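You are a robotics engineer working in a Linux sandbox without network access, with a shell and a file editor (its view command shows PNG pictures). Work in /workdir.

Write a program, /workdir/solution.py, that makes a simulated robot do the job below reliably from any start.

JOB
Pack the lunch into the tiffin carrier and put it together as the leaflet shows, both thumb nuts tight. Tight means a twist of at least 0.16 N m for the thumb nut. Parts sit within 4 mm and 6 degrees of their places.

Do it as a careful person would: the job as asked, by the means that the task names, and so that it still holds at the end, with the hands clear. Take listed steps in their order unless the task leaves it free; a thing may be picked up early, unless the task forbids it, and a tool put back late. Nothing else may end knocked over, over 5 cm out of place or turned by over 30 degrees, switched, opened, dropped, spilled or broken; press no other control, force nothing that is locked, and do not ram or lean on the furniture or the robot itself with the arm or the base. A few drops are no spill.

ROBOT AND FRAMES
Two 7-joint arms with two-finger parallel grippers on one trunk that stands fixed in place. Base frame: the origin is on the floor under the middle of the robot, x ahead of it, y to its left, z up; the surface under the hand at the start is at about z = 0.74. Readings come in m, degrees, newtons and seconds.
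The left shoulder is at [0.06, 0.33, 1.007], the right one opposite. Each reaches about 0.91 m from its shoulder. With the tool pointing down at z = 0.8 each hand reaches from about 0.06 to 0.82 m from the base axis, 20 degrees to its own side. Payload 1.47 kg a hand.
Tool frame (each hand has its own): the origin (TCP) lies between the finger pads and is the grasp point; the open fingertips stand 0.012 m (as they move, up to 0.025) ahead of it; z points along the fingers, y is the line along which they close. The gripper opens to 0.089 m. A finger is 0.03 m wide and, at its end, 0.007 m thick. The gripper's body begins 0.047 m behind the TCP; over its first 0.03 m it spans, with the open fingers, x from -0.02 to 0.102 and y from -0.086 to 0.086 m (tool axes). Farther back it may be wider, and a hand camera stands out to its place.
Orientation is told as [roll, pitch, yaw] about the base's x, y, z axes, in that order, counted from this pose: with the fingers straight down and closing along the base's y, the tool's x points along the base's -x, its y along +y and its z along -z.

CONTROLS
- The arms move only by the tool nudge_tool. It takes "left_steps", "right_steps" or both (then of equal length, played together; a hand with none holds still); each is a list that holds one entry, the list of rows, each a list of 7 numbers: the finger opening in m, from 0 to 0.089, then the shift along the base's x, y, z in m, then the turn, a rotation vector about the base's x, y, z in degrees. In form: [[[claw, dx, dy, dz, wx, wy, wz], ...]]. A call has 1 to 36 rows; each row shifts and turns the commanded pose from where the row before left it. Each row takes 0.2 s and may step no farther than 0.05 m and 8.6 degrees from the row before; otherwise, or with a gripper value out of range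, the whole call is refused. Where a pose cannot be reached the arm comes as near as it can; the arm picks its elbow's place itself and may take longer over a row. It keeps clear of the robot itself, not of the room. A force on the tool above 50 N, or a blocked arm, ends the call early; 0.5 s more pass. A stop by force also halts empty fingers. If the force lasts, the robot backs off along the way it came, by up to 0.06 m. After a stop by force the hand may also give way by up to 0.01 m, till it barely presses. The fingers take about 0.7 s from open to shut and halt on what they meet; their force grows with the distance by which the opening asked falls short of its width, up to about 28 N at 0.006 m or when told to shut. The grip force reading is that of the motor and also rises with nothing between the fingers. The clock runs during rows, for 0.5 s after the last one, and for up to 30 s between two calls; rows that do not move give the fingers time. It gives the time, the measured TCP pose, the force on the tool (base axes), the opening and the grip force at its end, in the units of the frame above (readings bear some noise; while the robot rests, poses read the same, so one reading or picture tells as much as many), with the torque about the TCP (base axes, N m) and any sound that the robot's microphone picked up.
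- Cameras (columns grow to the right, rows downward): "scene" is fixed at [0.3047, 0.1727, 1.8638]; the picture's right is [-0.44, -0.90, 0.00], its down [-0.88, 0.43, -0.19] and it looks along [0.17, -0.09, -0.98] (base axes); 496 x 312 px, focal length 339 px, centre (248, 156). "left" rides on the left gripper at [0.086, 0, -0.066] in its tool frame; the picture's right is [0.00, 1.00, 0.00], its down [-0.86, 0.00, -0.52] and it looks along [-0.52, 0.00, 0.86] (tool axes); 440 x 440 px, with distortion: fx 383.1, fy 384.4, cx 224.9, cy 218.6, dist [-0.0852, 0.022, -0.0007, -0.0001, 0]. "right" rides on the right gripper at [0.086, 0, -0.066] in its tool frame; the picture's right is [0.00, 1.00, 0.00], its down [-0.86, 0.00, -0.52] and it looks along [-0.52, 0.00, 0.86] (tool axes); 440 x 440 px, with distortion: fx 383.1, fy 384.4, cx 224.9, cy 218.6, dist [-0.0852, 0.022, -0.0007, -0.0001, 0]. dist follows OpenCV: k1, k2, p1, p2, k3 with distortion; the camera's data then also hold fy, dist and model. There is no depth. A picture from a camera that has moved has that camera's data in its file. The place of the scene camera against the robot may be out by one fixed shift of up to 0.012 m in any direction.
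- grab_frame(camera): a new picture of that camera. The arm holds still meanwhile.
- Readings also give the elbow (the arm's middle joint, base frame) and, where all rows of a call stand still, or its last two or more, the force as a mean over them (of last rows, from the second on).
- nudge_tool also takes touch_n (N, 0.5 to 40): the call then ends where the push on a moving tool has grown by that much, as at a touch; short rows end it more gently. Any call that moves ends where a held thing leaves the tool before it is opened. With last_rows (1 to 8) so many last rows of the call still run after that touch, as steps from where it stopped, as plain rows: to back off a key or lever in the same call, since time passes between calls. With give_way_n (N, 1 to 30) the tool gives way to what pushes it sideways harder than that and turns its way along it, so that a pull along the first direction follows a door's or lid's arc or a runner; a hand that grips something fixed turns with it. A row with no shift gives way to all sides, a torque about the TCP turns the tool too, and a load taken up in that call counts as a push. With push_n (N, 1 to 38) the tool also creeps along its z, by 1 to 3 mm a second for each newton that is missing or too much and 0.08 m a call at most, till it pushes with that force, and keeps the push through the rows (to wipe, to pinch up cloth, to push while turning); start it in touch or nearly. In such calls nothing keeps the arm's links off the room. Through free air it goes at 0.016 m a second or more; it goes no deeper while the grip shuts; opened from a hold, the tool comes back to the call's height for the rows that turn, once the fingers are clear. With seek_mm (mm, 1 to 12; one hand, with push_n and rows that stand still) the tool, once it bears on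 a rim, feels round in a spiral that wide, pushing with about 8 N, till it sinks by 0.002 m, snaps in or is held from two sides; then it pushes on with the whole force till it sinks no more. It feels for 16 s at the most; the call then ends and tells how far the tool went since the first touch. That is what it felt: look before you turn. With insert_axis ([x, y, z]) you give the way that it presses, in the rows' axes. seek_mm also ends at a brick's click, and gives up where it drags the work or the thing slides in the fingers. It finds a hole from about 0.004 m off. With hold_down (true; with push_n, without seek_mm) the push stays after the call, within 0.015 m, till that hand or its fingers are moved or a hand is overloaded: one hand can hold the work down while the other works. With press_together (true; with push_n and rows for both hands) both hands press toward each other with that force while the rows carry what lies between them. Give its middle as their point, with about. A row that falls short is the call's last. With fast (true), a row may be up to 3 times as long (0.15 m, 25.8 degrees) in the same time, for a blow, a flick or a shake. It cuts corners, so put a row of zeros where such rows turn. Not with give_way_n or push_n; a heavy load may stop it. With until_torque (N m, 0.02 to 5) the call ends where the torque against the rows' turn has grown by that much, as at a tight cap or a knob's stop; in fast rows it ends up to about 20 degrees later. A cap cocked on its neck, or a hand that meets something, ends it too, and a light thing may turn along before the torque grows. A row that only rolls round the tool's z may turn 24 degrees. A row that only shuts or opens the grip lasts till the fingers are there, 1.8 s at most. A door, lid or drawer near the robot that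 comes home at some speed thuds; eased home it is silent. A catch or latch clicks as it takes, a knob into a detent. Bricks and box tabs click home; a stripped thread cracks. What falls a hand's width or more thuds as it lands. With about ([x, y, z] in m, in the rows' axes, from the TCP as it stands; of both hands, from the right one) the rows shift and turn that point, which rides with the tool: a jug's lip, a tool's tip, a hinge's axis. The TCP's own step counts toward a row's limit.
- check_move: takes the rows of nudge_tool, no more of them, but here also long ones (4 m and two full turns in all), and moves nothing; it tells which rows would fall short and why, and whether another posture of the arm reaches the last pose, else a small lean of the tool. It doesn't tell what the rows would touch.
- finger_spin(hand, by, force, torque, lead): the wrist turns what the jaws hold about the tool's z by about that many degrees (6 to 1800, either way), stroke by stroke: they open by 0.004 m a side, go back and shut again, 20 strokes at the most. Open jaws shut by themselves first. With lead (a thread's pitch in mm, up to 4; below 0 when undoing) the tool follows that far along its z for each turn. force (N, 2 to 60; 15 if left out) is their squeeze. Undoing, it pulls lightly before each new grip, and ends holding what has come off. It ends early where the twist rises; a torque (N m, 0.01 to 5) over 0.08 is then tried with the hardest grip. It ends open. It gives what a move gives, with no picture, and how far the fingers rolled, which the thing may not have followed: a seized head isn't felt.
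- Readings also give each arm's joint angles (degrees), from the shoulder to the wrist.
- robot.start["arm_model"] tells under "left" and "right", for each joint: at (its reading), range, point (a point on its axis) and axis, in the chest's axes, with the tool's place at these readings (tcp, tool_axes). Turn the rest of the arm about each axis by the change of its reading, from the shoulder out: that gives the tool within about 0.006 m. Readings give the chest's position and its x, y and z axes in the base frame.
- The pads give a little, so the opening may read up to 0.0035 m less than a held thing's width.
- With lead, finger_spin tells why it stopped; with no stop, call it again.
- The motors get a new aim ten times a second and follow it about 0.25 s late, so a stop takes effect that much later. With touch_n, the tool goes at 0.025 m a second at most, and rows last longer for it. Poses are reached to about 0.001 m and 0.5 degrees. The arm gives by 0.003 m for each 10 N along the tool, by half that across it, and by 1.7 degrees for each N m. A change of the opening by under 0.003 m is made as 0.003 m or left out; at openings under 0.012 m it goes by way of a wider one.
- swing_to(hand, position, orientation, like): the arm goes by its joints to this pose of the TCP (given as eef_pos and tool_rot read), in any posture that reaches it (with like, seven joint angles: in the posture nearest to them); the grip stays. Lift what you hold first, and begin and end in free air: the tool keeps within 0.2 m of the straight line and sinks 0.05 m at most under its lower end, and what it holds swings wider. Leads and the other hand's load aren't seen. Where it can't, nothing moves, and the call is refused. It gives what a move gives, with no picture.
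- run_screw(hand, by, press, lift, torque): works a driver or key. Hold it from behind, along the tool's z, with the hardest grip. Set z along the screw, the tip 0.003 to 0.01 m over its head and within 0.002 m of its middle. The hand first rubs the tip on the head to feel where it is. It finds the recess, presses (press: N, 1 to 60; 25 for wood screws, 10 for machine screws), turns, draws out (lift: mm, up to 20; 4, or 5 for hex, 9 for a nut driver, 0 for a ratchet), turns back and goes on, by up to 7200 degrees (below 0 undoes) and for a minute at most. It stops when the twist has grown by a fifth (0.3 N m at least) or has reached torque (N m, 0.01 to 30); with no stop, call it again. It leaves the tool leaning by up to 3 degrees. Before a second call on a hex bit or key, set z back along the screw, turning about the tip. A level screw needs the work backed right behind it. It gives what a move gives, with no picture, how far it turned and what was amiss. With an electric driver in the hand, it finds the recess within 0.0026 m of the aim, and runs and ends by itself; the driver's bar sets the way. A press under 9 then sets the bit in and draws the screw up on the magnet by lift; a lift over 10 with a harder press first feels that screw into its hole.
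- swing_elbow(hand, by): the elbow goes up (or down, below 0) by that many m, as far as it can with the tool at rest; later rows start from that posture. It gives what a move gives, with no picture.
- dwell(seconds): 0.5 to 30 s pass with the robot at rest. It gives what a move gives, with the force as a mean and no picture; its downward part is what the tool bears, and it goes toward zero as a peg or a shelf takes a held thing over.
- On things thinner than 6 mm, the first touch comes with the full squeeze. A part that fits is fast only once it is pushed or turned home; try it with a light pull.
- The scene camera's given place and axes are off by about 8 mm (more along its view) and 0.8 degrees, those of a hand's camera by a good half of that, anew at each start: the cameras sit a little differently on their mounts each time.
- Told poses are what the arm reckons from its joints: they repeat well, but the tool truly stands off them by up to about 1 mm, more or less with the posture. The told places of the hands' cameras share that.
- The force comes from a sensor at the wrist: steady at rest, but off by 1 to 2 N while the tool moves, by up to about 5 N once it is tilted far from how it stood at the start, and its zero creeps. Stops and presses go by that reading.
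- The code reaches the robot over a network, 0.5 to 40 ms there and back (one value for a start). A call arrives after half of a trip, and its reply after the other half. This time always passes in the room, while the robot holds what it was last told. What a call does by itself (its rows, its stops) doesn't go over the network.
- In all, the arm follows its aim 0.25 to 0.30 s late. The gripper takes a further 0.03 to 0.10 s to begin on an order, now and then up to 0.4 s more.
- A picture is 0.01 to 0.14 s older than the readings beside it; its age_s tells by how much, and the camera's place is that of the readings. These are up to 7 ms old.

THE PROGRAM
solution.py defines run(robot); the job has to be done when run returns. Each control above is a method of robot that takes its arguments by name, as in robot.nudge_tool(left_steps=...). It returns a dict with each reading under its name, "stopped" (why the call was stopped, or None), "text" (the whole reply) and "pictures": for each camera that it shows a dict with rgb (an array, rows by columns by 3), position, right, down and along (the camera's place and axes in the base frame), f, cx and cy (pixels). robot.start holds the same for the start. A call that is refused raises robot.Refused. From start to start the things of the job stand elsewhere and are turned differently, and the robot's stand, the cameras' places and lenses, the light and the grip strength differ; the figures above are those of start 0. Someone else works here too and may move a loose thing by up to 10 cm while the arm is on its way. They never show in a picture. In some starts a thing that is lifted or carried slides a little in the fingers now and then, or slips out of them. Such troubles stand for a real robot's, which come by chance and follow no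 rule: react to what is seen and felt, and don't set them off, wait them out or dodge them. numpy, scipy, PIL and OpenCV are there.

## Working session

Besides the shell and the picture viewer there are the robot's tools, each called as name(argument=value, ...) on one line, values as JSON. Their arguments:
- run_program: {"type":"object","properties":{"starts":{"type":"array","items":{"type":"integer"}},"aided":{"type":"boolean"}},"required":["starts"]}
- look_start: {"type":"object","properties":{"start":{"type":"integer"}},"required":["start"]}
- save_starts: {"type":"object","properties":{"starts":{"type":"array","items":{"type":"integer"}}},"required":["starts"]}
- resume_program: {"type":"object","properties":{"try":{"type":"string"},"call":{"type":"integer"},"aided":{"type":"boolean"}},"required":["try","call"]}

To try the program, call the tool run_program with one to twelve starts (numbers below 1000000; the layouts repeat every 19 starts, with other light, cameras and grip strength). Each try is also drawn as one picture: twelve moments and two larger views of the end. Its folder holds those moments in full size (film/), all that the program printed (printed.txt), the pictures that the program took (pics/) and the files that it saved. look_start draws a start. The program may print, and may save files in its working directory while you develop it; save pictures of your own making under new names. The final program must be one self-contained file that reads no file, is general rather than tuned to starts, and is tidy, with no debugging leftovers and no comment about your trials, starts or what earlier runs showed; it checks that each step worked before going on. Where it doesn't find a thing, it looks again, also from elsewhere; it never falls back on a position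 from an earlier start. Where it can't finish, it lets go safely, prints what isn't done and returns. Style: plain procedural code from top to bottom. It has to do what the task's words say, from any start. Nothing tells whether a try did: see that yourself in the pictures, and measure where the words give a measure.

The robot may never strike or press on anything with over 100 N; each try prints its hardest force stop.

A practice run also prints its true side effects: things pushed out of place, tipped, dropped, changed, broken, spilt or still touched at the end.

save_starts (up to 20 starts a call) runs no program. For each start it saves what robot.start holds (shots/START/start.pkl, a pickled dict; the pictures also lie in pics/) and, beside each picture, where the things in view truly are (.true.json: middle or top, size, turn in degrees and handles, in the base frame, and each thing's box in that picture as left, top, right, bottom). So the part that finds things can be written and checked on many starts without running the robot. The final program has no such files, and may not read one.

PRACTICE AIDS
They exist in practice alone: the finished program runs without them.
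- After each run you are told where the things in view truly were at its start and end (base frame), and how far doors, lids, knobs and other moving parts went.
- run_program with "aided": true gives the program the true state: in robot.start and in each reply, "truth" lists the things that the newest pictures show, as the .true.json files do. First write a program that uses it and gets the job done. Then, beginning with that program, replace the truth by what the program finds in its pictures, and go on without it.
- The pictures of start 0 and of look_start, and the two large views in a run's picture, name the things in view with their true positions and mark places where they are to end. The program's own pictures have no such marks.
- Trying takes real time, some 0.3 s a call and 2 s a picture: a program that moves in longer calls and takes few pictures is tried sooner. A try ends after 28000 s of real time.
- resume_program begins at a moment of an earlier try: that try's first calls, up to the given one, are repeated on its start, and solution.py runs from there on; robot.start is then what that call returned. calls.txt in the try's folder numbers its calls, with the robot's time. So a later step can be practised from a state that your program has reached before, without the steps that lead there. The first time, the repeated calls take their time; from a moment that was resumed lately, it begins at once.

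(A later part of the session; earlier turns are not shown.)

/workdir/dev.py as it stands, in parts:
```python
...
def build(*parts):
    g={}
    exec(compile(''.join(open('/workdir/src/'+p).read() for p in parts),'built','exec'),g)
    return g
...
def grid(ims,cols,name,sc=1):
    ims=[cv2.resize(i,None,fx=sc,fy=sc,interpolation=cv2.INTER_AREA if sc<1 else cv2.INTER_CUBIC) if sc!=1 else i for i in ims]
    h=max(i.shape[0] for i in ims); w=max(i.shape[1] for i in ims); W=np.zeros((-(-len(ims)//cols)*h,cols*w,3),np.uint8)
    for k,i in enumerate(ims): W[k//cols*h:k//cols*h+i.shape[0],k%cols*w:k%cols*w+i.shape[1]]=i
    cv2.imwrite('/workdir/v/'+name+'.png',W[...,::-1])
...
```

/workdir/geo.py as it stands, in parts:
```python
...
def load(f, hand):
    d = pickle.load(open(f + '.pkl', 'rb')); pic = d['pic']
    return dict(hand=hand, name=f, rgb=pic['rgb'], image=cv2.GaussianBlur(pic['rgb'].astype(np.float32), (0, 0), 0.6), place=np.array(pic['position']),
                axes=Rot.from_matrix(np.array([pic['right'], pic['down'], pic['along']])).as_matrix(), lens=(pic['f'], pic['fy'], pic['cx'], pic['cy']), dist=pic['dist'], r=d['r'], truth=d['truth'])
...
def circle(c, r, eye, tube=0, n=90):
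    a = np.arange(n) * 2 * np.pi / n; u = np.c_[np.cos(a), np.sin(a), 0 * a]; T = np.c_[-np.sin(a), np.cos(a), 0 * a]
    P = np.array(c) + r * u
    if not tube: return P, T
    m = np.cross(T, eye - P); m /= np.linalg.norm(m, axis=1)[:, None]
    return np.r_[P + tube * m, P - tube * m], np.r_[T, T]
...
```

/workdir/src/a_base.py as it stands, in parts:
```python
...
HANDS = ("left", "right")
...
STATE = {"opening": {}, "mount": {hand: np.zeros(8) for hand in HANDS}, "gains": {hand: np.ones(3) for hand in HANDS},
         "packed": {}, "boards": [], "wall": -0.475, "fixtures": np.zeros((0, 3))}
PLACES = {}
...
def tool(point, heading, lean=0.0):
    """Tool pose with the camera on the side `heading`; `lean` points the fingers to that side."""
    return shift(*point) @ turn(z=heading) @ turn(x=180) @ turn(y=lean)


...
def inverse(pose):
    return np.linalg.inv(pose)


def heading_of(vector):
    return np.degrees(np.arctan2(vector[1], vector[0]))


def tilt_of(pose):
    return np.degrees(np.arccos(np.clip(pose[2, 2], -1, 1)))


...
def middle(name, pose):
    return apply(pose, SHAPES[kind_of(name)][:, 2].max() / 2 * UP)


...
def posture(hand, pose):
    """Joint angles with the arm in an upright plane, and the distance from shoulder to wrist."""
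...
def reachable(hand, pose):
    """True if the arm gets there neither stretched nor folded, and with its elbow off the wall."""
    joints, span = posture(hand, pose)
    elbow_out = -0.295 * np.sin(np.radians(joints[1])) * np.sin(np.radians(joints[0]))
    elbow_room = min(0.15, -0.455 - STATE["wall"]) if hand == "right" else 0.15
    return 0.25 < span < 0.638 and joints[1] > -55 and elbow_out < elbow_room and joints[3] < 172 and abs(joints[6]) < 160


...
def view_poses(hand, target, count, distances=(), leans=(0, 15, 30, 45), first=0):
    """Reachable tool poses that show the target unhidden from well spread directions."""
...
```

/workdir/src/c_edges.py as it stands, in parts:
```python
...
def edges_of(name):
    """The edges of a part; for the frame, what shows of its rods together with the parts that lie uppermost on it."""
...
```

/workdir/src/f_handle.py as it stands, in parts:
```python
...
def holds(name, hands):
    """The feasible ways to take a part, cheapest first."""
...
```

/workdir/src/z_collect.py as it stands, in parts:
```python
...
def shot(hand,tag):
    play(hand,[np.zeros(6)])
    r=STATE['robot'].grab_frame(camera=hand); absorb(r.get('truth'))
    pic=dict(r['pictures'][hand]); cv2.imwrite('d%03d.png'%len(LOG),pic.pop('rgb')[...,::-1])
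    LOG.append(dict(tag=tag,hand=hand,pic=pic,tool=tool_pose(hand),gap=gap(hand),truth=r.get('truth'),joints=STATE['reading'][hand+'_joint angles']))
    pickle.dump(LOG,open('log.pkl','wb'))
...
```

run_program(starts=[0,3,14], aided=true)

```text
start 0: the program ran to its end; ended at 629 s after 466 calls; force stops 0; side effects: none; picture: runs/015_start0/film.png
truly, at the start (base frame, m): tiffin frame middle [0.596, 0.069, 0.838], turned -32.0 degrees; green tier middle [0.408, 0.451, 0.776], turned -153.0 degrees; yellow tier middle [0.634, 0.271, 0.776], turned -11.0 degrees; pink tier middle [0.657, 0.457, 0.776], turned 14.0 degrees; sticky rice parcel middle [0.423, -0.163, 0.764], turned 107.0 degrees; dressing pot middle [0.395, -0.271, 0.765], turned -109.0 degrees; sticky rice parcel middle [0.42, 0.003, 0.754], turned 122.0 degrees; peanut pot middle [0.39, -0.391, 0.76], turned 72.0 degrees; noodle salad helping middle [0.523, -0.135, 0.765], turned 87.0 degrees; tiffin lid middle [0.554, -0.302, 0.764], turned 87.0 degrees; carrying handle middle [0.665, -0.208, 0.788], turned 87.0 degrees; thumb nut middle [0.748, -0.041, 0.747], turned 174.0 degrees; thumb nut middle [0.584, -0.137, 0.757], turned 162.0 degrees; lunch board middle [0.538, -0.231, 0.745], turned -93.0 degrees; tier board middle [0.532, 0.354, 0.745], turned -86.0 degrees
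truly, at the end (base frame, m): tiffin frame middle [0.56, 0.02, 0.838], turned -83.0 degrees; green tier middle [0.561, 0.02, 0.771], turned 97.0 degrees; yellow tier middle [0.634, 0.271, 0.776], turned -11.0 degrees; pink tier middle [0.657, 0.457, 0.776], turned 14.0 degrees; sticky rice parcel middle [0.423, -0.163, 0.764], turned 107.0 degrees; dressing pot middle [0.395, -0.271, 0.765], turned -109.0 degrees; sticky rice parcel middle [0.42, 0.003, 0.754], turned 122.0 degrees; peanut pot middle [0.39, -0.391, 0.76], turned 72.0 degrees; noodle salad helping middle [0.523, -0.135, 0.765], turned 87.0 degrees; tiffin lid middle [0.554, -0.302, 0.764], turned 87.0 degrees; carrying handle middle [0.665, -0.208, 0.788], turned 87.0 degrees; thumb nut middle [0.748, -0.041, 0.747], turned 174.0 degrees; thumb nut middle [0.584, -0.137, 0.757], turned 162.0 degrees; lunch board middle [0.538, -0.231, 0.745], turned -93.0 degrees; tier board middle [0.532, 0.354, 0.745], turned -86.0 degrees
   2    2s == explore()
  78   89s mount left [ 5.69 -3.67 -9.1  -0.2  -0.18 -0.09 -0.07 -0.03] 0.67
 118  140s mount right [-1.09  0.92 -2.88 -0.16  0.07  0.14 -0.01 -0.09] 0.98
 118  140s   wall -0.584 missing []
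 118  140s == stand_frame()
 131  179s look left frame at [0.597 0.068 0.838] err [ 0.5 -1.1  0.2] y0.4 t0/0
 149  204s take left frame fit True c0.09 at [0.597 0.068 0.838] err [ 0.5 -0.9  0.2] y0.5 t0/0 gap 0.006 27.4
 161  219s   lower 23.0 left 4.9 z 0.9265 [-0.1, -0.2, -2.9] [0.17, 0.05, 0.0]
 166  226s put frame [0.56  0.018 0.74 ]
 166  226s == install('green tier',)
 175  235s carrier left 36 [0.5601 0.0192 0.7421] 96.73 m0.69  [ 0.1 -0.8  2.4] y-0.3 t0/0
 181  243s look left green tier at [0.409 0.451 0.776] err [0.9 0.2 0. ] y0.5 t0/0
 201  268s take left green tier fit True c0.03 at [0.409 0.451 0.776] err [0.9 0.1 0. ] y0.5 t0/0 gap 0.0056 27.8
 205  274s held 39 moved [1.6 0.4 3.1] [ 0.9 -0.1  0.2] m0.56  [-0.2 -2.   2.7] y-0.2 t1/0
 211  280s   lower 9.5 left 0.2 z 0.954 [0.3, 0.2, -1.2] [-0.06, -0.03, 0.01]
 215  292s   lower 154.5 left 4.8 z 0.8044 [0.6, 0.0, -0.3] [0.02, -0.01, 0.0]
 231  311s carrier left 43 [0.5604 0.0193 0.7421] 96.68 m0.67  [ 0.4 -0.7  2.4] y-0.3 t0/0
 231  311s confirmed green tier m0.86 at [0.56  0.019 0.773] err [-0.6 -0.7  2.1] y-0.3 t0/0
 231  311s == install('parcel 1',)
 240  320s carrier left 46 [0.5602 0.0193 0.7421] 96.72 m0.64  [ 0.2 -0.7  2.4] y-0.3 t0/0
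Setback: swing_to was refused: it found no way there; nothing moved.
 285  366s   wall -0.584 missing []
 295  396s carrier left 62 [0.5604 0.0193 0.7421] 96.62 m0.70  [ 0.4 -0.7  2.4] y-0.4 t0/0
Setback: swing_to was refused: it found no way there; nothing moved.
 340  441s   wall -0.586 missing []
 350  470s carrier left 78 [0.5604 0.0193 0.7421] 96.67 m0.61  [ 0.4 -0.7  2.4] y-0.3 t0/0
Setback: swing_to was refused: it found no way there; nothing moved.
 395  511s   wall -0.750 missing []
 405  542s carrier left 94 [0.5604 0.0194 0.7421] 96.63 m0.65  [ 0.4 -0.6  2.4] y-0.4 t0/0
Setback: swing_to was refused: it found no way there; nothing moved.
 450  589s   wall -0.582 missing []
 460  622s carrier left 110 [0.5603 0.0194 0.7421] 96.66 m0.67  [ 0.3 -0.6  2.4] y-0.3 t0/0
Setback: swing_to was refused: it found no way there; nothing moved.
Not done (gave up after 5 attempts): parcel 1, parcel 2, yellow tier, red pot, blue pot, pink tier, noodles, lid, handle, nut 1, nut 2
 466  630s == end 792 s real, 112 s cpu

start 3: the program ran to its end; ended at 1051 s after 828 calls; force stops 0; side effects: none; picture: runs/015_start3/film.png
truly, at the start (base frame, m): tiffin frame middle [0.416, 0.119, 0.838], turned -79.0 degrees; green tier middle [0.326, 0.511, 0.776], turned -159.0 degrees; yellow tier middle [0.343, 0.323, 0.776], turned -90.0 degrees; pink tier middle [0.562, 0.433, 0.776], turned 111.0 degrees; sticky rice parcel middle [0.414, -0.335, 0.759], turned 6.0 degrees; dressing pot middle [0.5, -0.038, 0.765], turned 138.0 degrees; sticky rice parcel middle [0.267, 0.111, 0.754], turned 126.0 degrees; peanut pot middle [0.293, -0.344, 0.755], turned 97.0 degrees; noodle salad helping middle [0.42, -0.065, 0.765], turned 90.0 degrees;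 tiffin lid middle [0.469, -0.208, 0.764], turned 1.0 degrees; carrying handle middle [0.565, -0.13, 0.788], turned 90.0 degrees; thumb nut middle [0.261, -0.22, 0.747], turned 165.0 degrees; thumb nut middle [0.336, -0.192, 0.757], turned 68.0 degrees; lunch board middle [0.44, -0.16, 0.745], turned -90.0 degrees; tier board middle [0.44, 0.416, 0.745], turned -89.0 degrees
truly, at the end (base frame, m): tiffin frame middle [0.417, 0.12, 0.838], turned -80.0 degrees; green tier middle [0.416, 0.119, 0.771], turned 100.0 degrees; yellow tier middle [0.417, 0.119, 0.819], turned -80.0 degrees; pink tier middle [0.562, 0.433, 0.776], turned 111.0 degrees; dressing pot middle [0.422, 0.092, 0.815], turned 88.0 degrees; peanut pot middle [0.293, -0.344, 0.755], turned 97.0 degrees; noodle salad helping middle [0.42, -0.065, 0.765], turned 90.0 degrees; tiffin lid middle [0.469, -0.208, 0.764], turned 1.0 degrees; carrying handle middle [0.565, -0.13, 0.788], turned 90.0 degrees; thumb nut middle [0.261, -0.22, 0.747], turned 165.0 degrees; thumb nut middle [0.336, -0.192, 0.757], turned 68.0 degrees; tier board middle [0.44, 0.416, 0.745], turned -89.0 degrees; lunch board middle [0.44, -0.16, 0.745], turned -90.0 degrees
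607s look left yellow tier at [0.343 0.323 0.776] err [-0.1 -0.1  0. ] y-0.4 t0/0
 488  629s take left yellow tier fit True c0.12 at [0.343 0.323 0.776] err [-0.1 -0.   0. ] y-0.4 t0/0 gap 0.0056 24.4
 492  632s held 85 moved [ 0.5 -0.8  1.4] [ 0.2 -0.3  0.4] m0.64  [-0.4 -0.7  1.3] y0.6 t0/0
 498  639s   lower 9.5 left 0.6 z 0.9535 [-1.8, -0.1, -1.1] [0.0, -0.25, 0.08]
 501  648s   lower 106.2 left 5.1 z 0.8523 [-1.4, -0.6, 0.3] [0.02, -0.22, 0.0]
 504  652s   lower 6.6 left 4.7 z 0.8519 [-1.6, -0.3, 0.4] [0.02, -0.21, 0.0]
 519  668s carrier left 89 [0.417  0.1193 0.74  ] 99.85 m0.72  [ 0.  -0.7  0.2] y-0.2 t0/0
 519  668s confirmed yellow tier m0.85 at [0.417 0.119 0.819] err [0.  0.3 0. ] y-0.2 t0/0
 519  668s == install('red pot',)
 528  677s carrier left 92 [0.4171 0.1193 0.74  ] 99.95 m0.75  [ 0.1 -0.7  0.2] y-0.0 t0/0
 534  685s look left red pot at [ 0.5   -0.038  0.766] err [0.4 0.1 0.5] y0.0 t0/0
 548  705s take left red pot fit True c0.01 at [ 0.5   -0.038  0.766] err [0.4 0.  0.5] y0.0 t0/0 gap 0.0415 18.2
 552  709s held 95 moved [-0. -0.  0.] [-0.  0. -0.] m0.27  [-0.1 -0.4  0.2] y0.0 t0/0
 562  721s   lower 51.6 left 2.2 z 0.8408 [-0.9, -0.6, 2.4] [0.05, -0.19, 0.02]
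 578  738s carrier left 99 [0.4171 0.1195 0.74  ] 99.92 m0.73  [ 0.1 -0.5  0.2] y-0.1 t0/0
 578  738s confirmed red pot m0.87 at [0.422 0.092 0.815] err [-0.1 -0.1  0.5] y0.0 t0/0
 578  738s == install('blue pot',)
 587  747s carrier left 102 [0.4171 0.1196 0.74  ] 100.03 m0.79  [ 0.1 -0.4  0.2] y0.0 t0/0
Setback: swing_to was refused: it found no way there; nothing moved.
 635  796s   wall -0.532 missing []
 645  820s carrier left 119 [0.417  0.1191 0.74  ] 99.76 m0.69  [ 0.  -0.9  0.2] y-0.2 t0/0
Setback: swing_to was refused: it found no way there; nothing moved.
 693  866s   wall -0.530 missing []
 703  890s carrier left 136 [0.417  0.1194 0.74  ] 100.04 m0.77  [-0.  -0.6  0.2] y0.0 t0/0
Setback: swing_to was refused: it found no way there; nothing moved.
 751  936s   wall -0.530 missing []
 761  962s carrier left 153 [0.4172 0.1192 0.74  ] 100.01 m0.79  [ 0.2 -0.8  0.2] y0.0 t0/0
Setback: swing_to was refused: it found no way there; nothing moved.
 809 1013s   wall -0.532 missing []
 819 1039s carrier left 170 [0.4169 0.1193 0.74  ] 100.03 m0.78  [-0.1 -0.7  0.2] y0.0 t0/0
Setback: swing_to was refused: it found no way there; nothing moved.
Not done (gave up after 5 attempts): blue pot, pink tier, noodles, lid, handle, nut 1, nut 2
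 828 1051s == end 1321 s real, 111 s cpu

start 14: the program crashed; ended at 512 s after 399 calls; force stops 0; side effects: tier green is still touched; picture: runs/015_start14/film.png
truly, at the start (base frame, m): tiffin frame middle [0.563, 0.007, 0.838], turned -91.0 degrees; green tier middle [0.467, 0.409, 0.776], turned -80.0 degrees; yellow tier middle [0.489, 0.206, 0.776], turned -88.0 degrees; pink tier middle [0.688, 0.375, 0.776], turned 147.0 degrees; sticky rice parcel middle [0.697, -0.097, 0.754], turned -107.0 degrees; dressing pot middle [0.378, -0.274, 0.765], turned 178.0 degrees; sticky rice parcel middle [0.422, -0.211, 0.764], turned 91.0 degrees; peanut pot middle [0.403, -0.389, 0.765], turned -151.0 degrees; noodle salad helping middle [0.529, -0.156, 0.765], turned -107.0 degrees; tiffin lid middle [0.542, -0.294, 0.764], turned -91.0 degrees; carrying handle middle [0.652, -0.236, 0.788], turned 87.0 degrees; thumb nut middle [0.717, -0.185, 0.747], turned -43.0 degrees; thumb nut middle [0.434, -0.049, 0.747], turned 110.0 degrees; lunch board middle [0.525, -0.261, 0.745], turned -93.0 degrees; tier board middle [0.55, 0.3, 0.745], turned -90.0 degrees; tiffin leaflet middle [0.867, 0.013, 0.873], turned -94.0 degrees
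truly, at the end (base frame, m): tiffin frame middle [0.563, 0.007, 0.838], turned -93.0 degrees; green tier middle [0.654, 0.211, 0.776], turned -132.0 degrees; yellow tier middle [0.489, 0.206, 0.776], turned -88.0 degrees; pink tier middle [0.688, 0.375, 0.776], turned 147.0 degrees; sticky rice parcel middle [0.697, -0.097, 0.754], turned -107.0 degrees; dressing pot middle [0.378, -0.274, 0.765], turned 178.0 degrees; sticky rice parcel middle [0.422, -0.211, 0.764], turned 91.0 degrees; peanut pot middle [0.403, -0.389, 0.765], turned -151.0 degrees; noodle salad helping middle [0.529, -0.156, 0.765], turned -107.0 degrees; tiffin lid middle [0.542, -0.294, 0.764], turned -91.0 degrees; carrying handle middle [0.652, -0.236, 0.788], turned 87.0 degrees; thumb nut middle [0.434, -0.049, 0.747], turned 110.0 degrees; tier board middle [0.55, 0.3, 0.745], turned -90.0 degrees; tiffin leaflet middle [0.867, 0.013, 0.873], turned -94.0 degrees; napkin middle [0.723, 0.613, 0.757], its own corners [[0.687, 0.596, 0.741], [0.629, 0.66, 0.752], [0.728, 0.709, 0.741], [0.826, 0.496, 0.741]], 31% lying open; lunch board middle [0.525, -0.261, 0.745], turned -93.0 degrees
 0.6, 0.5] [-0.07, 0.11, 0.0]
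Setback: the green tier came down on something.
 387  498s   lower 23.0 left 12.0 z 0.8154 [0.4, 0.6, 0.0] [-0.05, -0.06, 0.0]
Setback: the green tier came down on something.
Not done (gave up after 5 attempts): green tier, parcel 1, parcel 2, yellow tier, red pot, blue pot, pink tier, noodles, lid, handle, nut 1, nut 2
 399  512s   lower 23.0 left 12.5 z 0.8152 [-0.4, 0.6, 1.2] [-0.03, -0.01, -0.01]
Traceback (most recent call last):
  File "solution.py", line 1488, in run
    try: _run(robot)
         ~~~~^^^^^^^
  File "solution.py", line 1416, in run
    free_hands()
    ~~~~~~~~~~^^
  File "solution.py", line 1373, in free_hands
    put_down(hold, hold["part"] if rest is None else rest)
    ~~~~~~~~^^^^^^^^^^^^^^^^^^^^^^^^^^^^^^^^^^^^^^^^^^^^^^
  File "solution.py", line 1448, in g
    try: r=f(*a,**k)
           ~^^^^^^^^
  File "solution.py", line 1097, in put_down
    raise Setback(f"the {hold['name']} came down on something")
<run_path>.Setback: the green tier came down on something
Traceback (most recent call last):
  File "solution.py", line 1488, in run
    try: _run(robot)
         ~~~~^^^^^^^
  File "solution.py", line 1416, in run
    free_hands()
    ~~~~~~~~~~^^
  File "solution.py", line 1373, in free_hands
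    put_down(hold, hold["part"] if rest is None else rest)
    ~~~~~~~~^^^^^^^^^^^^^^^^^^^^^^^^^^^^^^^^^^^^^^^^^^^^^^
  File "solution.py", line 1448, in g
    try: r=f(*a,**k)
           ~^^^^^^^^
  File "solution.py", line 1097, in put_down
    raise Setback(f"the {hold['name']} came down on something")
<run_path>.Setback: the green tier came down on something

 399  512s == end 745 s real, 52 s cpu
Traceback (most recent call last):
  File "solution.py", line 1488, in run
    try: _run(robot)
         ~~~~^^^^^^^
  File "solution.py", line 1416, in run
    free_hands()
    ~~~~~~~~~~^^
  File "solution.py", line 1373, in free_hands
    put_down(hold, hold["part"] if rest is None else rest)
    ~~~~~~~~^^^^^^^^^^^^^^^^^^^^^^^^^^^^^^^^^^^^^^^^^^^^^^
  File "solution.py", line 1448, in g
    try: r=f(*a,**k)
           ~^^^^^^^^
  File "solution.py", line 1097, in put_down
    raise Setback(f"the {hold['name']} came down on something")
<run_path>.Setback: the green tier came down on something
```

```bash
cd /workdir && cat runs/015_start14/printed.txt | cut -c1-200 | head -70; echo; head -70 runs/015_start3/printed.txt | cut -c1-200; sed -n 236,246p runs/015_start0/calls.txt | cut -c1-300
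```

```text
   2    2s == explore()
  82   91s mount left [-5.72  0.38 -0.67  0.21  0.2   0.35  0.23 -0.04] 0.82
 122  140s mount right [ 0.39  1.92  7.55 -0.03  0.02  0.45  0.01 -0.02] 1.00
 122  140s   wall -0.632 missing []
 122  140s == stand_frame()
 122  140s == install('green tier',)
 135  179s carrier left 32 [0.5629 0.0064 0.74  ] 89.39 m0.74  [-0.1 -0.6  0.2] y0.4 t0/0
 141  186s look left green tier at [0.467 0.409 0.776] err [ 0.2 -0.4  0. ] y-0.0 t0/0
 161  211s take left green tier fit True c0.06 at [0.467 0.409 0.776] err [ 0.5 -0.4  0. ] y-0.1 t0/0 gap 0.0056 19.0
 165  216s held 35 moved [ 0.1 -0.  -3.4] [ 1.2 -0.5  0.8] m0.55  [1.1 0.2 2.8] y1.2 t1/1
 171  222s   lower 9.5 left 0.0 z 0.9572 [0.3, 0.1, -1.6] [0.05, 0.08, 0.03]
 175  234s   lower 154.3 left 6.1 z 0.8093 [-0.1, 0.1, 0.2] [0.03, 0.09, -0.01]
 178  237s   lower 7.8 left 5.9 z 0.8091 [0.1, 0.1, 0.1] [0.01, 0.07, -0.01]
 181  241s   lower 7.6 left 5.9 z 0.8091 [0.2, 0.1, 0.2] [0.01, 0.11, -0.01]
 184  244s   lower 7.9 left 5.8 z 0.809 [0.0, 0.1, 0.2] [0.01, 0.09, -0.01]
 187  248s   lower 7.6 left 5.8 z 0.809 [0.0, 0.1, 0.3] [0.0, 0.06, -0.01]
 190  252s   lower 7.7 left 5.8 z 0.809 [0.3, 0.2, -0.1] [-0.01, 0.07, -0.01]
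 193  255s   lower 7.5 left 5.9 z 0.8091 [0.0, 0.3, 0.2] [-0.01, 0.07, -0.02]
Setback: the green tier does not go down onto its seat.
 208  274s   lower 23.0 left 10.9 z 0.8182 [-0.1, 0.1, 0.2] [0.02, -0.08, 0.01]
 215  283s put green tier [0.656 0.21  0.75 ]
 259  325s   wall -0.634 missing []
 269  357s carrier left 52 [0.5621 0.006  0.74  ] 88.40 m0.72  [ 0.1 -1.   0.2] y0.4 t0/0
 275  364s look left green tier at [0.656 0.211 0.776] err [ 0.6 -0.9  0. ] y-0.1 t0/0
 295  388s take left green tier fit True c0.00 at [0.656 0.211 0.776] err [ 0.5 -1.   0. ] y-0.1 t0/0 gap 0.0052 19.5
 299  393s held 55 moved [ 0.8 -0.4  2.1] [0.4 0.1 1. ] m0.64  [-1.6 -2.1  2.5] y1.1 t0/0
 309  403s   lower 9.5 left 2.8 z 0.9546 [-0.4, 0.0, -1.2] [-0.1, -0.07, 0.06]
 312  404s held 56 moved [-0.1 -0.2  0. ] [-0.   0.  -0.2] m0.67  [-1.3 -1.9  2.6] y1.2 t0/0
 322  415s   lower 9.5 left 0.2 z 0.952 [-0.2, 0.8, -1.4] [-0.14, -0.06, 0.03]
 326  427s   lower 154.1 left 5.7 z 0.8037 [0.4, 0.4, 0.6] [-0.09, -0.09, -0.01]
 329  430s   lower 7.6 left 5.5 z 0.8035 [-0.5, 0.8, 0.3] [-0.08, -0.06, 0.0]
 332  434s   lower 7.3 left 5.5 z 0.8035 [0.0, 0.4, 0.5] [-0.06, -0.05, 0.0]
 335  438s   lower 7.5 left 5.8 z 0.8038 [0.1, 0.4, 0.6] [-0.09, -0.07, -0.01]
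 338  442s   lower 7.6 left 5.6 z 0.8036 [-0.1, 0.6, 0.6] [-0.09, -0.05, 0.0]
 341  446s   lower 7.5 left 5.7 z 0.8037 [-0.2, 0.7, 0.3] [-0.11, -0.05, -0.01]
 344  450s   lower 7.5 left 5.6 z 0.8036 [-0.6, 0.9, 0.4] [-0.1, -0.08, -0.01]
Setback: the green tier does not go down onto its seat.
 359  468s   lower 23.0 left 12.5 z 0.8153 [0.3, 0.6, 0.3] [-0.08, 0.08, 0.01]
Setback: the green tier came down on something.
 373  483s   lower 23.0 left 12.2 z 0.8156 [0.6, 0.6, 0.5] [-0.07, 0.11, 0.0]
Setback: the green tier came down on something.
 387  498s   lower 23.0 left 12.0 z 0.8154 [0.4, 0.6, 0.0] [-0.05, -0.06, 0.0]
Setback: the green tier came down on something.
Not done (gave up after 5 attempts): green tier, parcel 1, parcel 2, yellow tier, red pot, blue pot, pink tier, noodles, lid, handle, nut 1, nut 2
 399  512s   lower 23.0 left 12.5 z 0.8152 [-0.4, 0.6, 1.2] [-0.03, -0.01, -0.01]
Traceback (most recent call last):
  File "solution.py", line 1488, in run
    try: _run(robot)
         ~~~~^^^^^^^
  File "solution.py", line 1416, in run
    free_hands()
    ~~~~~~~~~~^^
  File "solution.py", line 1373, in free_hands
    put_down(hold, hold["part"] if rest is None else rest)
    ~~~~~~~~^^^^^^^^^^^^^^^^^^^^^^^^^^^^^^^^^^^^^^^^^^^^^^
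  File "solution.py", line 1448, in g
    try: r=f(*a,**k)
           ~^^^^^^^^
  File "solution.py", line 1097, in put_down
    raise Setback(f"the {hold['name']} came down on something")
<run_path>.Setback: the green tier came down on something
Traceback (most recent call last):
  File "solution.py", line 1488, in run
    try: _run(robot)
         ~~~~^^^^^^^
  File "solution.py", line 1416, in run
    free_hands()
    ~~~~~~~~~~^^
  File "solution.py", line 1373, in free_hands
    put_down(hold, hold["part"] if rest is None else rest)

   2    2s == explore()
  78   89s mount left [ 1.84  5.09  5.74  0.01 -0.09  0.12  0.09  0.03] 0.85
 118  137s mount right [ 2.18  1.93  6.52 -0.02 -0.22 -0.36 -0.04  0.06] 0.94
 118  137s   survey parcel 1 [-2. -2. -5.] 0 11
 118  137s   survey parcel 2 [-3. -0.  0.] 0 0
 118  137s   wall -0.532 missing []
 118  137s == stand_frame()
 118  137s == install('green tier',)
 131  174s carrier left 32 [0.4168 0.1188 0.74  ] 100.34 m0.75  [ 0.8 -0.2  0.2] y-0.7 t0/0
 137  181s look left green tier at [0.326 0.511 0.776] err [0.  0.3 0. ] y0.2 t0/0
 157  206s take left green tier fit True c0.03 at [0.326 0.511 0.776] err [-0.   0.3  0. ] y0.2 t0/0 gap 0.0053 24.0
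 161  209s held 35 moved [ 1.1 -0.1  1.7] [-0.9 -0.4 -0.6] m0.54  [-0.1 -1.   1.7] y-0.3 t1/0
 165  214s   lower 9.5 left 0.0 z 0.9513 [-0.8, -0.3, -1.2] [-0.02, -0.04, 0.01]
 169  226s   lower 154.0 left 5.7 z 0.8031 [-0.4, 0.4, -0.1] [-0.11, -0.05, 0.0]
 173  231s   lower 8.1 left 5.6 z 0.803 [-0.3, -0.1, 0.4] [-0.01, -0.01, 0.0]
 176  234s   lower 7.2 left 5.7 z 0.8031 [-0.1, 0.2, -0.1] [-0.07, 0.0, 0.0]
 179  238s   lower 7.7 left 5.6 z 0.803 [-0.8, 0.2, 0.2] [-0.06, -0.08, 0.01]
 182  242s   lower 7.5 left 5.7 z 0.8031 [-0.2, 0.4, -0.2] [-0.1, 0.0, 0.0]
 185  246s   lower 7.5 left 5.6 z 0.803 [-0.7, 0.2, -0.1] [-0.05, -0.06, 0.01]
 188  249s   lower 7.2 left 5.6 z 0.803 [-0.5, -0.2, 0.1] [-0.05, -0.07, 0.0]
Setback: the green tier does not go down onto its seat.
 204  270s   lower 23.0 left 5.4 z 0.808 [-0.9, -0.4, -0.1] [-0.01, -0.17, 0.0]
 211  278s put green tier [0.416 0.514 0.75 ]
 255  318s   survey parcel 1 [-3. -2. -5.] 0 11
 255  318s   survey parcel 2 [-4. -0.  0.] 0 0
 255  318s   wall -0.532 missing []
 265  349s carrier left 52 [0.4165 0.1191 0.74  ] 100.48 m0.79  [0.5 0.1 0.2] y-0.5 t0/0
 271  356s look left green tier at [0.416 0.514 0.776] err [0.5 0.7 0. ] y0.2 t0/0
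 291  380s take left green tier fit True c0.01 at [0.415 0.514 0.776] err [0.4 0.7 0. ] y0.2 t0/0 gap 0.0056 24.2
 295  384s held 55 moved [1.7 0.2 1.2] [-1.  -0.4 -1.3] m0.55  [ 0.4 -1.1  1.5] y-0.5 t1/1
 305  394s   lower 9.5 left 0.2 z 0.9531 [-1.4, -0.2, -1.3] [-0.02, -0.14, 0.01]
 309  406s   lower 154.2 left 5.1 z 0.8041 [-1.1, -0.3, 0.2] [0.0, -0.13, 0.01]
 312  409s   lower 7.0 left 5.0 z 0.804 [-0.8, -0.1, 0.5] [0.01, -0.14, 0.01]
 315  413s   lower 7.1 left 4.9 z 0.8039 [-1.0, -0.4, 0.4] [-0.01, -0.14, 0.0]
 331  431s carrier left 59 [0.4163 0.119  0.74  ] 100.56 m0.78  [0.3 0.  0.2] y-0.4 t0/0
 331  431s confirmed green tier m0.89 at [0.416 0.119 0.771] err [ 0.3 -1.   0. ] y-0.4 t0/0
 331  431s == install('parcel 1',)
 341  446s carrier right 62 [0.4157 0.1192 0.74  ] 100.61 m0.72  [-0.3  0.2  0.2] y-0.4 t0/0
 347  454s look right parcel 1 at [ 0.413 -0.335  0.759] err [-0.5  0.1 -0.1] y0.2 t9/11
 367  479s take right parcel 1 fit True c0.02 at [ 0.413 -0.335  0.759] err [-0.8  0.2 -0.4] y1.0 t11/11 gap 0.0508 4.1
 371  483s held 65 moved [ 0.7  0.1 -0. ] [ 0.  -0.   0.2] m0.77  [ 0.5 -0.5 -0.7] y0.9 t7/9
 381  495s   lower 50.3 left 0.7 z 0.7861 [-0.7, 0.4, 1.1] [-0.05, -0.05, 0.01]
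 397  513s carrier right 69 [0.4159 0.1194 0.74  ] 100.60 m0.75  [-0.1  0.4  0.2] y-0.4 t0/0
 397  513s confirmed parcel 1 m0.67 at [0.411 0.147 0.766] err [ 0.7 -0.6  0. ] y0.6 t0/0
 397  513s == install('parcel 2',)
 406  522s carrier right 72 [0.4158 0.1194 0.74  ] 100.65 m0.77  [-0.2  0.4  0.2] y-0.3 t0/0
 412  528s look right parcel 2 at [0.267 0.111 0.754] err [-0.4  0.1  0. ] y-2.1 t0/0
 428  550s take right parcel 2 fit True c0.07 at [0.267 0.111 0.754] err [ 0.  -0.2  0. ] y-0.8 t0/0 gap 0.0505 4.0
 432  557s held 75 moved [0.4 0.  0. ] [ 0.   0.  -0.4] m0.57  [0.  0.2 0.8] y-0.4 t7/7
 442  570s   lower 49.5 left 0.6 z 0.7873 [-0.1, 0.3, 0.3] [-0.03, 0.0, 0.01]
 458  587s carrier right 79 [0.4159 0.1195 0.74  ] 100.64 m0.76  [-0.1  0.5  0.2] y-0.4 t0/0
 458  587s confirmed parcel 2 m0.76 at [0.421 0.092 0.766] err [0.1 1.5 0. ] y-0.4 t0/0
 458  587s == install('yellow tier',)
 468  601s carrier left 82 [0.4163 0.1191 0.74  ] 100.59 m0.78  [0.3 0.1 0.2] y-0.4 t0/0
 474  607s look left yellow tier at [0.343 0.323 0.776] err [-0.1 -0.1  0. ] y-0.4 t0/0
 488  629s take left yellow tier fit True c0.12 at [0.343 0.323 0.776] err [-0.1 -0.   0. ] y-0.4 t0/0 gap 0.0056 24.4
 492  632s held 85 moved [ 0.5 -0.8  1.4] [ 0.2 -0.3  0.4] m0.64  [-0.4 -0.7  1.3] y0.6 t0/0
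 498  639s   lower 9.5 left 0.6 z 0.9535 [-1.8, -0.1, -1.1] [0.0, -0.25, 0.08]
 501  648s   lower 106.2 left 5.1 z 0.8523 [-1.4, -0.6, 0.3] [0.02, -0.22, 0.0]
 504  652s   lower 6.6 left 4.7 z 0.8519 [-1.6, -0.3, 0.4] [0.02, -0.21, 0.0]
 519  668s carrier left 89 [0.417  0.1193 0.74  ] 99.85 m0.72  [ 0.  -0.7  0.2] y-0.2 t0/0
 519  668s confirmed yellow tier m0.85 at [0.417 0.119 0.819] err [0.  0.3 0. ] y-0.2 t0/0
 519  668s == install('red pot',)
 528  677s carrier left 92 [0.4171 0.1193 0.74  ] 99.95 m0.75  [ 0.1 -0.7  0.2] y-0.0 t0/0
 534  685s look left red pot at [ 0.5   -0.038  0.766] err [0.4 0.1 0.5] y0.0 t0/0
 548  705s take left red pot fit True c0.01 at [ 0.5   -0.038  0.766] err [0.4 0.  0.5] y0.0 t0/0 gap 0.0415 18.2
 552  709s held 95 moved [-0. -0.  0.] [-0.  0. -0.] m0.27  [-0.1 -0.4  0.2] y0.0 t0/0
 562  721s   lower 51.6 left 2.2 z 0.8408 [-0.9, -0.6, 2.4] [0.05, -0.19, 0.02]
 578  738s carrier left 99 [0.4171 0.1195 0.74  ] 99.92 m0.73  [ 0.1 -0.5  0.2] y-0.1 t0/0
 578  738s confirmed red pot m0.87 at [0.422 0.092 0.815] err [-0.1 -0.1  0.5] y0.0 t0/0
236 316.5 s nudge_tool
237 316.5 s grab_frame
238 319.2 s swing_to
239 320.0 s nudge_tool
240 320.0 s grab_frame
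241 321.5 s nudge_tool
242 322.5 s nudge_tool
243 323.5 s nudge_tool
244 324.4 s nudge_tool
245 328.0 s swing_to
246 328.8 s nudge_tool
```

View /workdir/runs/015_start14/film.png

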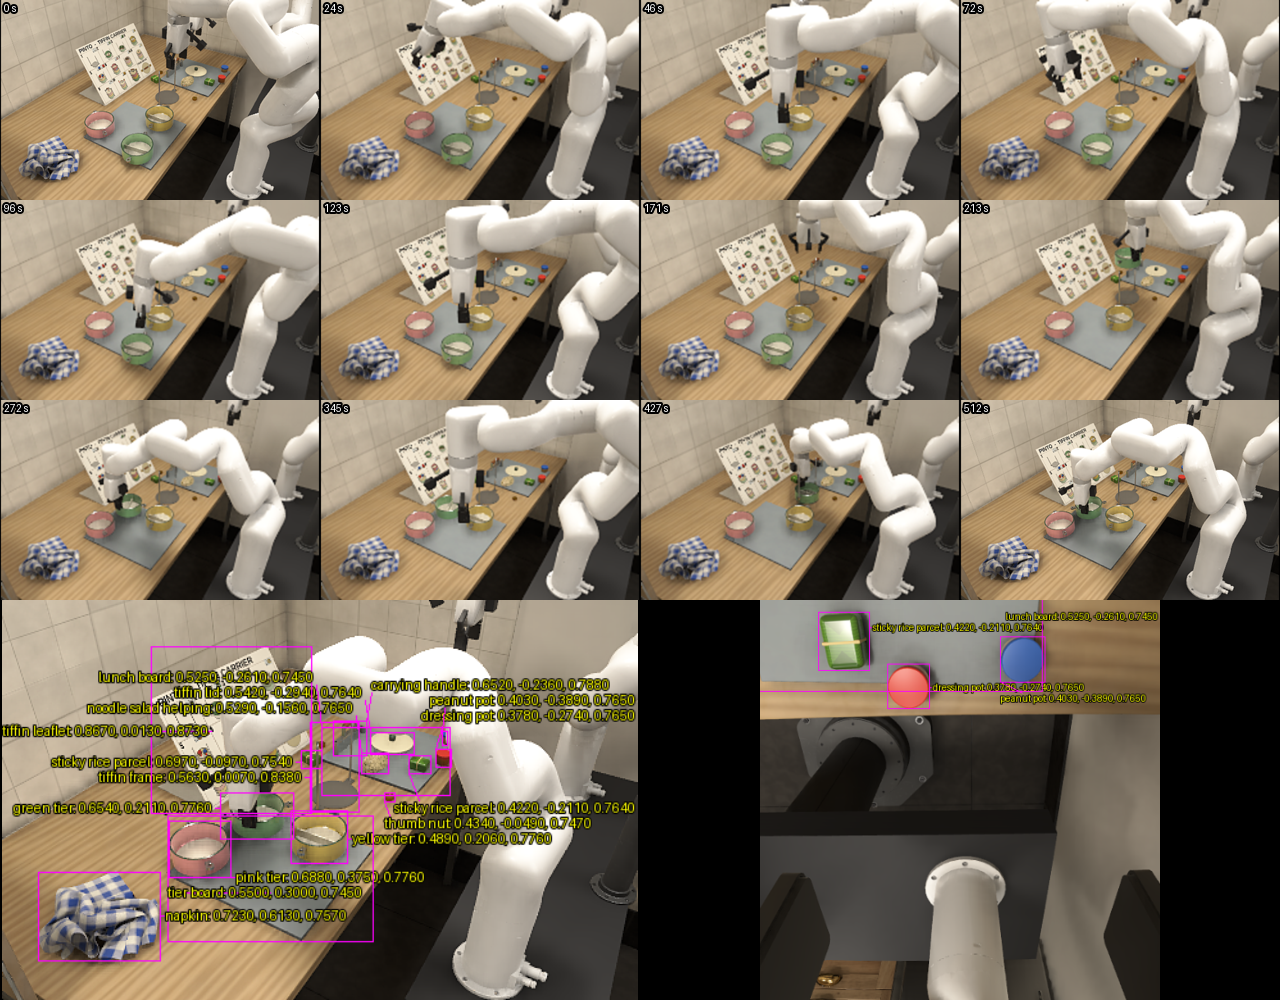

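```bash
cd /workdir && cat >> dev.py <<'E'
ALL=('a_base.py','b_camera.py','c_edges.py','d_find.py','e_look.py','f_handle.py','g_job.py')
def restore(G,run,i):
    """State as it was at picture i of a debug run; returns the view."""
    L=pickle.load(open(run+'/log.pkl','rb')); l=L[i]; s,p=pickle.loads(l['state']); G['STATE'].update(s); G['PLACES'].clear(); G['PLACES'].update(p)
    f=sorted(glob.glob(run+'/state_*.pkl'))[-1]; G['STATE']['fixtures']=pickle.load(open(f,'rb'))[0]['fixtures']
    G['STATE']['reading']={h+'_joint angles':[0]*7 for h in G['HANDS']}
    return pic(G,run,i,L)
def pic(G,run,i,L):
    l=L[i]; shot=dict(l['pic']); shot['rgb']=cv2.imread(run+'/d%03d.png'%i)[...,::-1].copy()
    v=G['make_view'](l['hand'],shot,l['tool'],l['gap']); v.update(tag=l['tag'],i=i,truth=l['truth']); return v
def overlay(G,v,pose,edges,sc=2,col=(255,0,255),im=None):
    im=cv2.resize(v['rgb'],None,fx=sc,fy=sc,interpolation=cv2.INTER_CUBIC) if im is None else im
    for p in G['visible_edges'](v,pose,edges)[1]: cv2.circle(im,tuple(np.round((p+.5)*sc-.5).astype(int).tolist()),1,col,-1)
    return im
E
cat > t1.py <<'E'
from dev import *
G=build(*ALL); globals().update(G); np.set_printoptions(precision=3,suppress=True)
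run='runs/015_start0'; restore(G,run,45)
for p in view_poses('left',middle('parcel 1',PLACES['parcel 1']),2): print(p[:3,3],heading_of(p[:3,0]),tilt_of(p),posture('left',p))
print(PLACES['parcel 1'][:3,3])
run='runs/015_start3'; restore(G,run,101)
print(PLACES['blue pot'][:3,3],STATE['wall'])
for h in holds('blue pot',HANDS)[:5]: print(h['hand'],h['use'],h['cost'])
for z in (0.78,0.85,1.0): print(posture('right',tool((0.293,-0.344,z),0)),reachable('right',tool((0.293,-0.344,z),0)))
ims=[]
for run,i in (('runs/015_start0',39),('runs/015_start14',35)):
    v=restore(G,run,i); h=STATE['hold']; ims.append(overlay(G,v,v['tool']@inverse(h['grip']),edges_of('green tier'),1.5))
grid(ims,2,'a')
E
python t1.py
```

```text
[ 0.477 -0.163  1.001] 0.0 180.0 (array([49.766, 37.598,  0.   , 58.49 ,  0.   , 83.912, 49.766]), np.float64(0.6181214350675801))
[ 0.413 -0.216  1.001] -100.0 179.99999879258172 (array([ 57.118,  39.3  ,   0.   ,  55.697,   0.   ,  85.003, -42.882]), np.float64(0.622733915650662))
[ 0.422 -0.163  0.75 ]
[ 0.294 -0.344  0.74 ] -0.5319999999999998
left move 0.4735375448361183
left move 0.4753166821744338
left move 0.4913510047710136
left move 0.49313363396116217
left move 0.525611169058559
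(array([ -3.439, -23.193,   0.   , 176.216,   0.   ,  26.976,  -3.439]), np.float64(0.15868562086258753)) False
(array([ -3.439, -40.891,   0.   , 171.849,   0.   ,  49.042,  -3.439]), np.float64(0.18133153688353518)) False
(array([ -3.439, -50.703,   0.   , 151.225,   0.   ,  79.477,  -3.439]), np.float64(0.28702112512591277)) True
```

View /workdir/v/a.png

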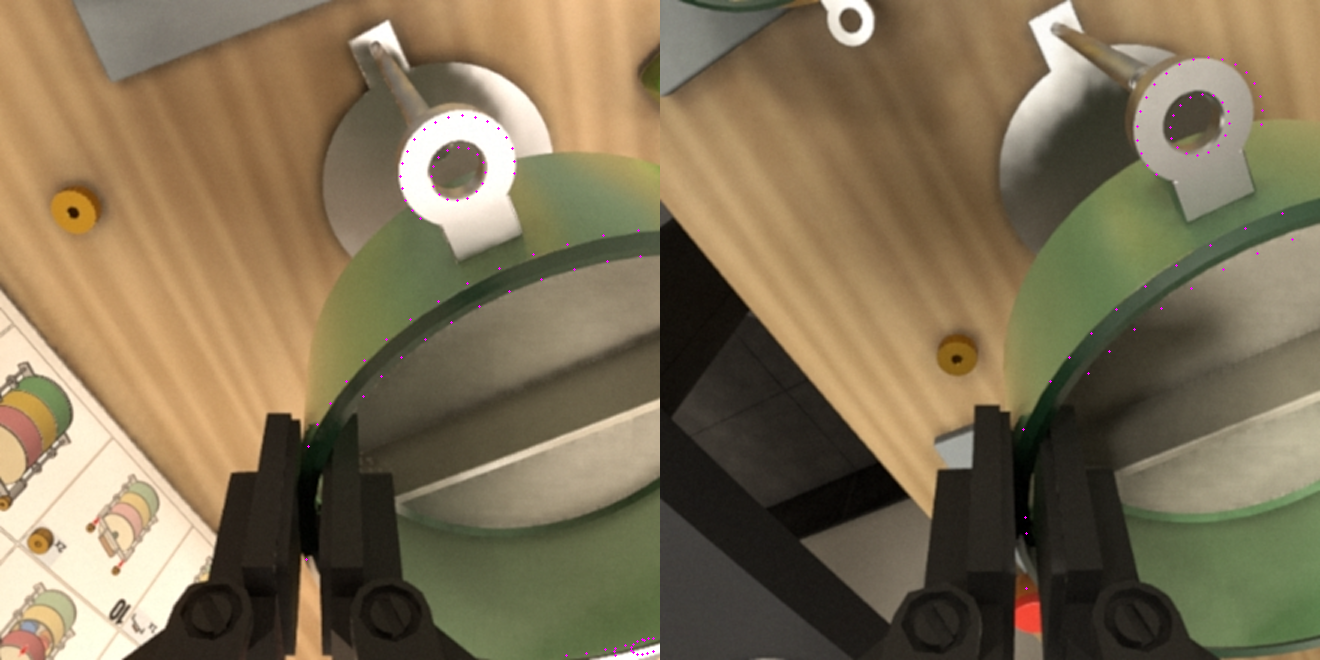

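```bash
cd /workdir && cat > t1.py <<'E'
from dev import *
G=build(*ALL); globals().update(G); np.set_printoptions(precision=3,suppress=True)
ims=[]
for run,i in (('runs/015_start0',39),('runs/015_start3',35),('runs/015_start3',85),('runs/015_start14',55)):
    v=restore(G,run,i); h=STATE['hold']; im=overlay(G,v,v['tool']@inverse(h['grip']),edges_of('green tier'),2.5); ims.append(im[100:720,450:] if i!=85 or 1 else im)
    print((inverse(v['tool'])@v['tool']@inverse(h['grip']))[:3,3])
grid(ims,2,'a')
E
python t1.py
```

```text
[-0.     0.06   0.059]
[-0.    -0.059  0.058]
[0.    0.059 0.059]
[0.001 0.059 0.058]
```

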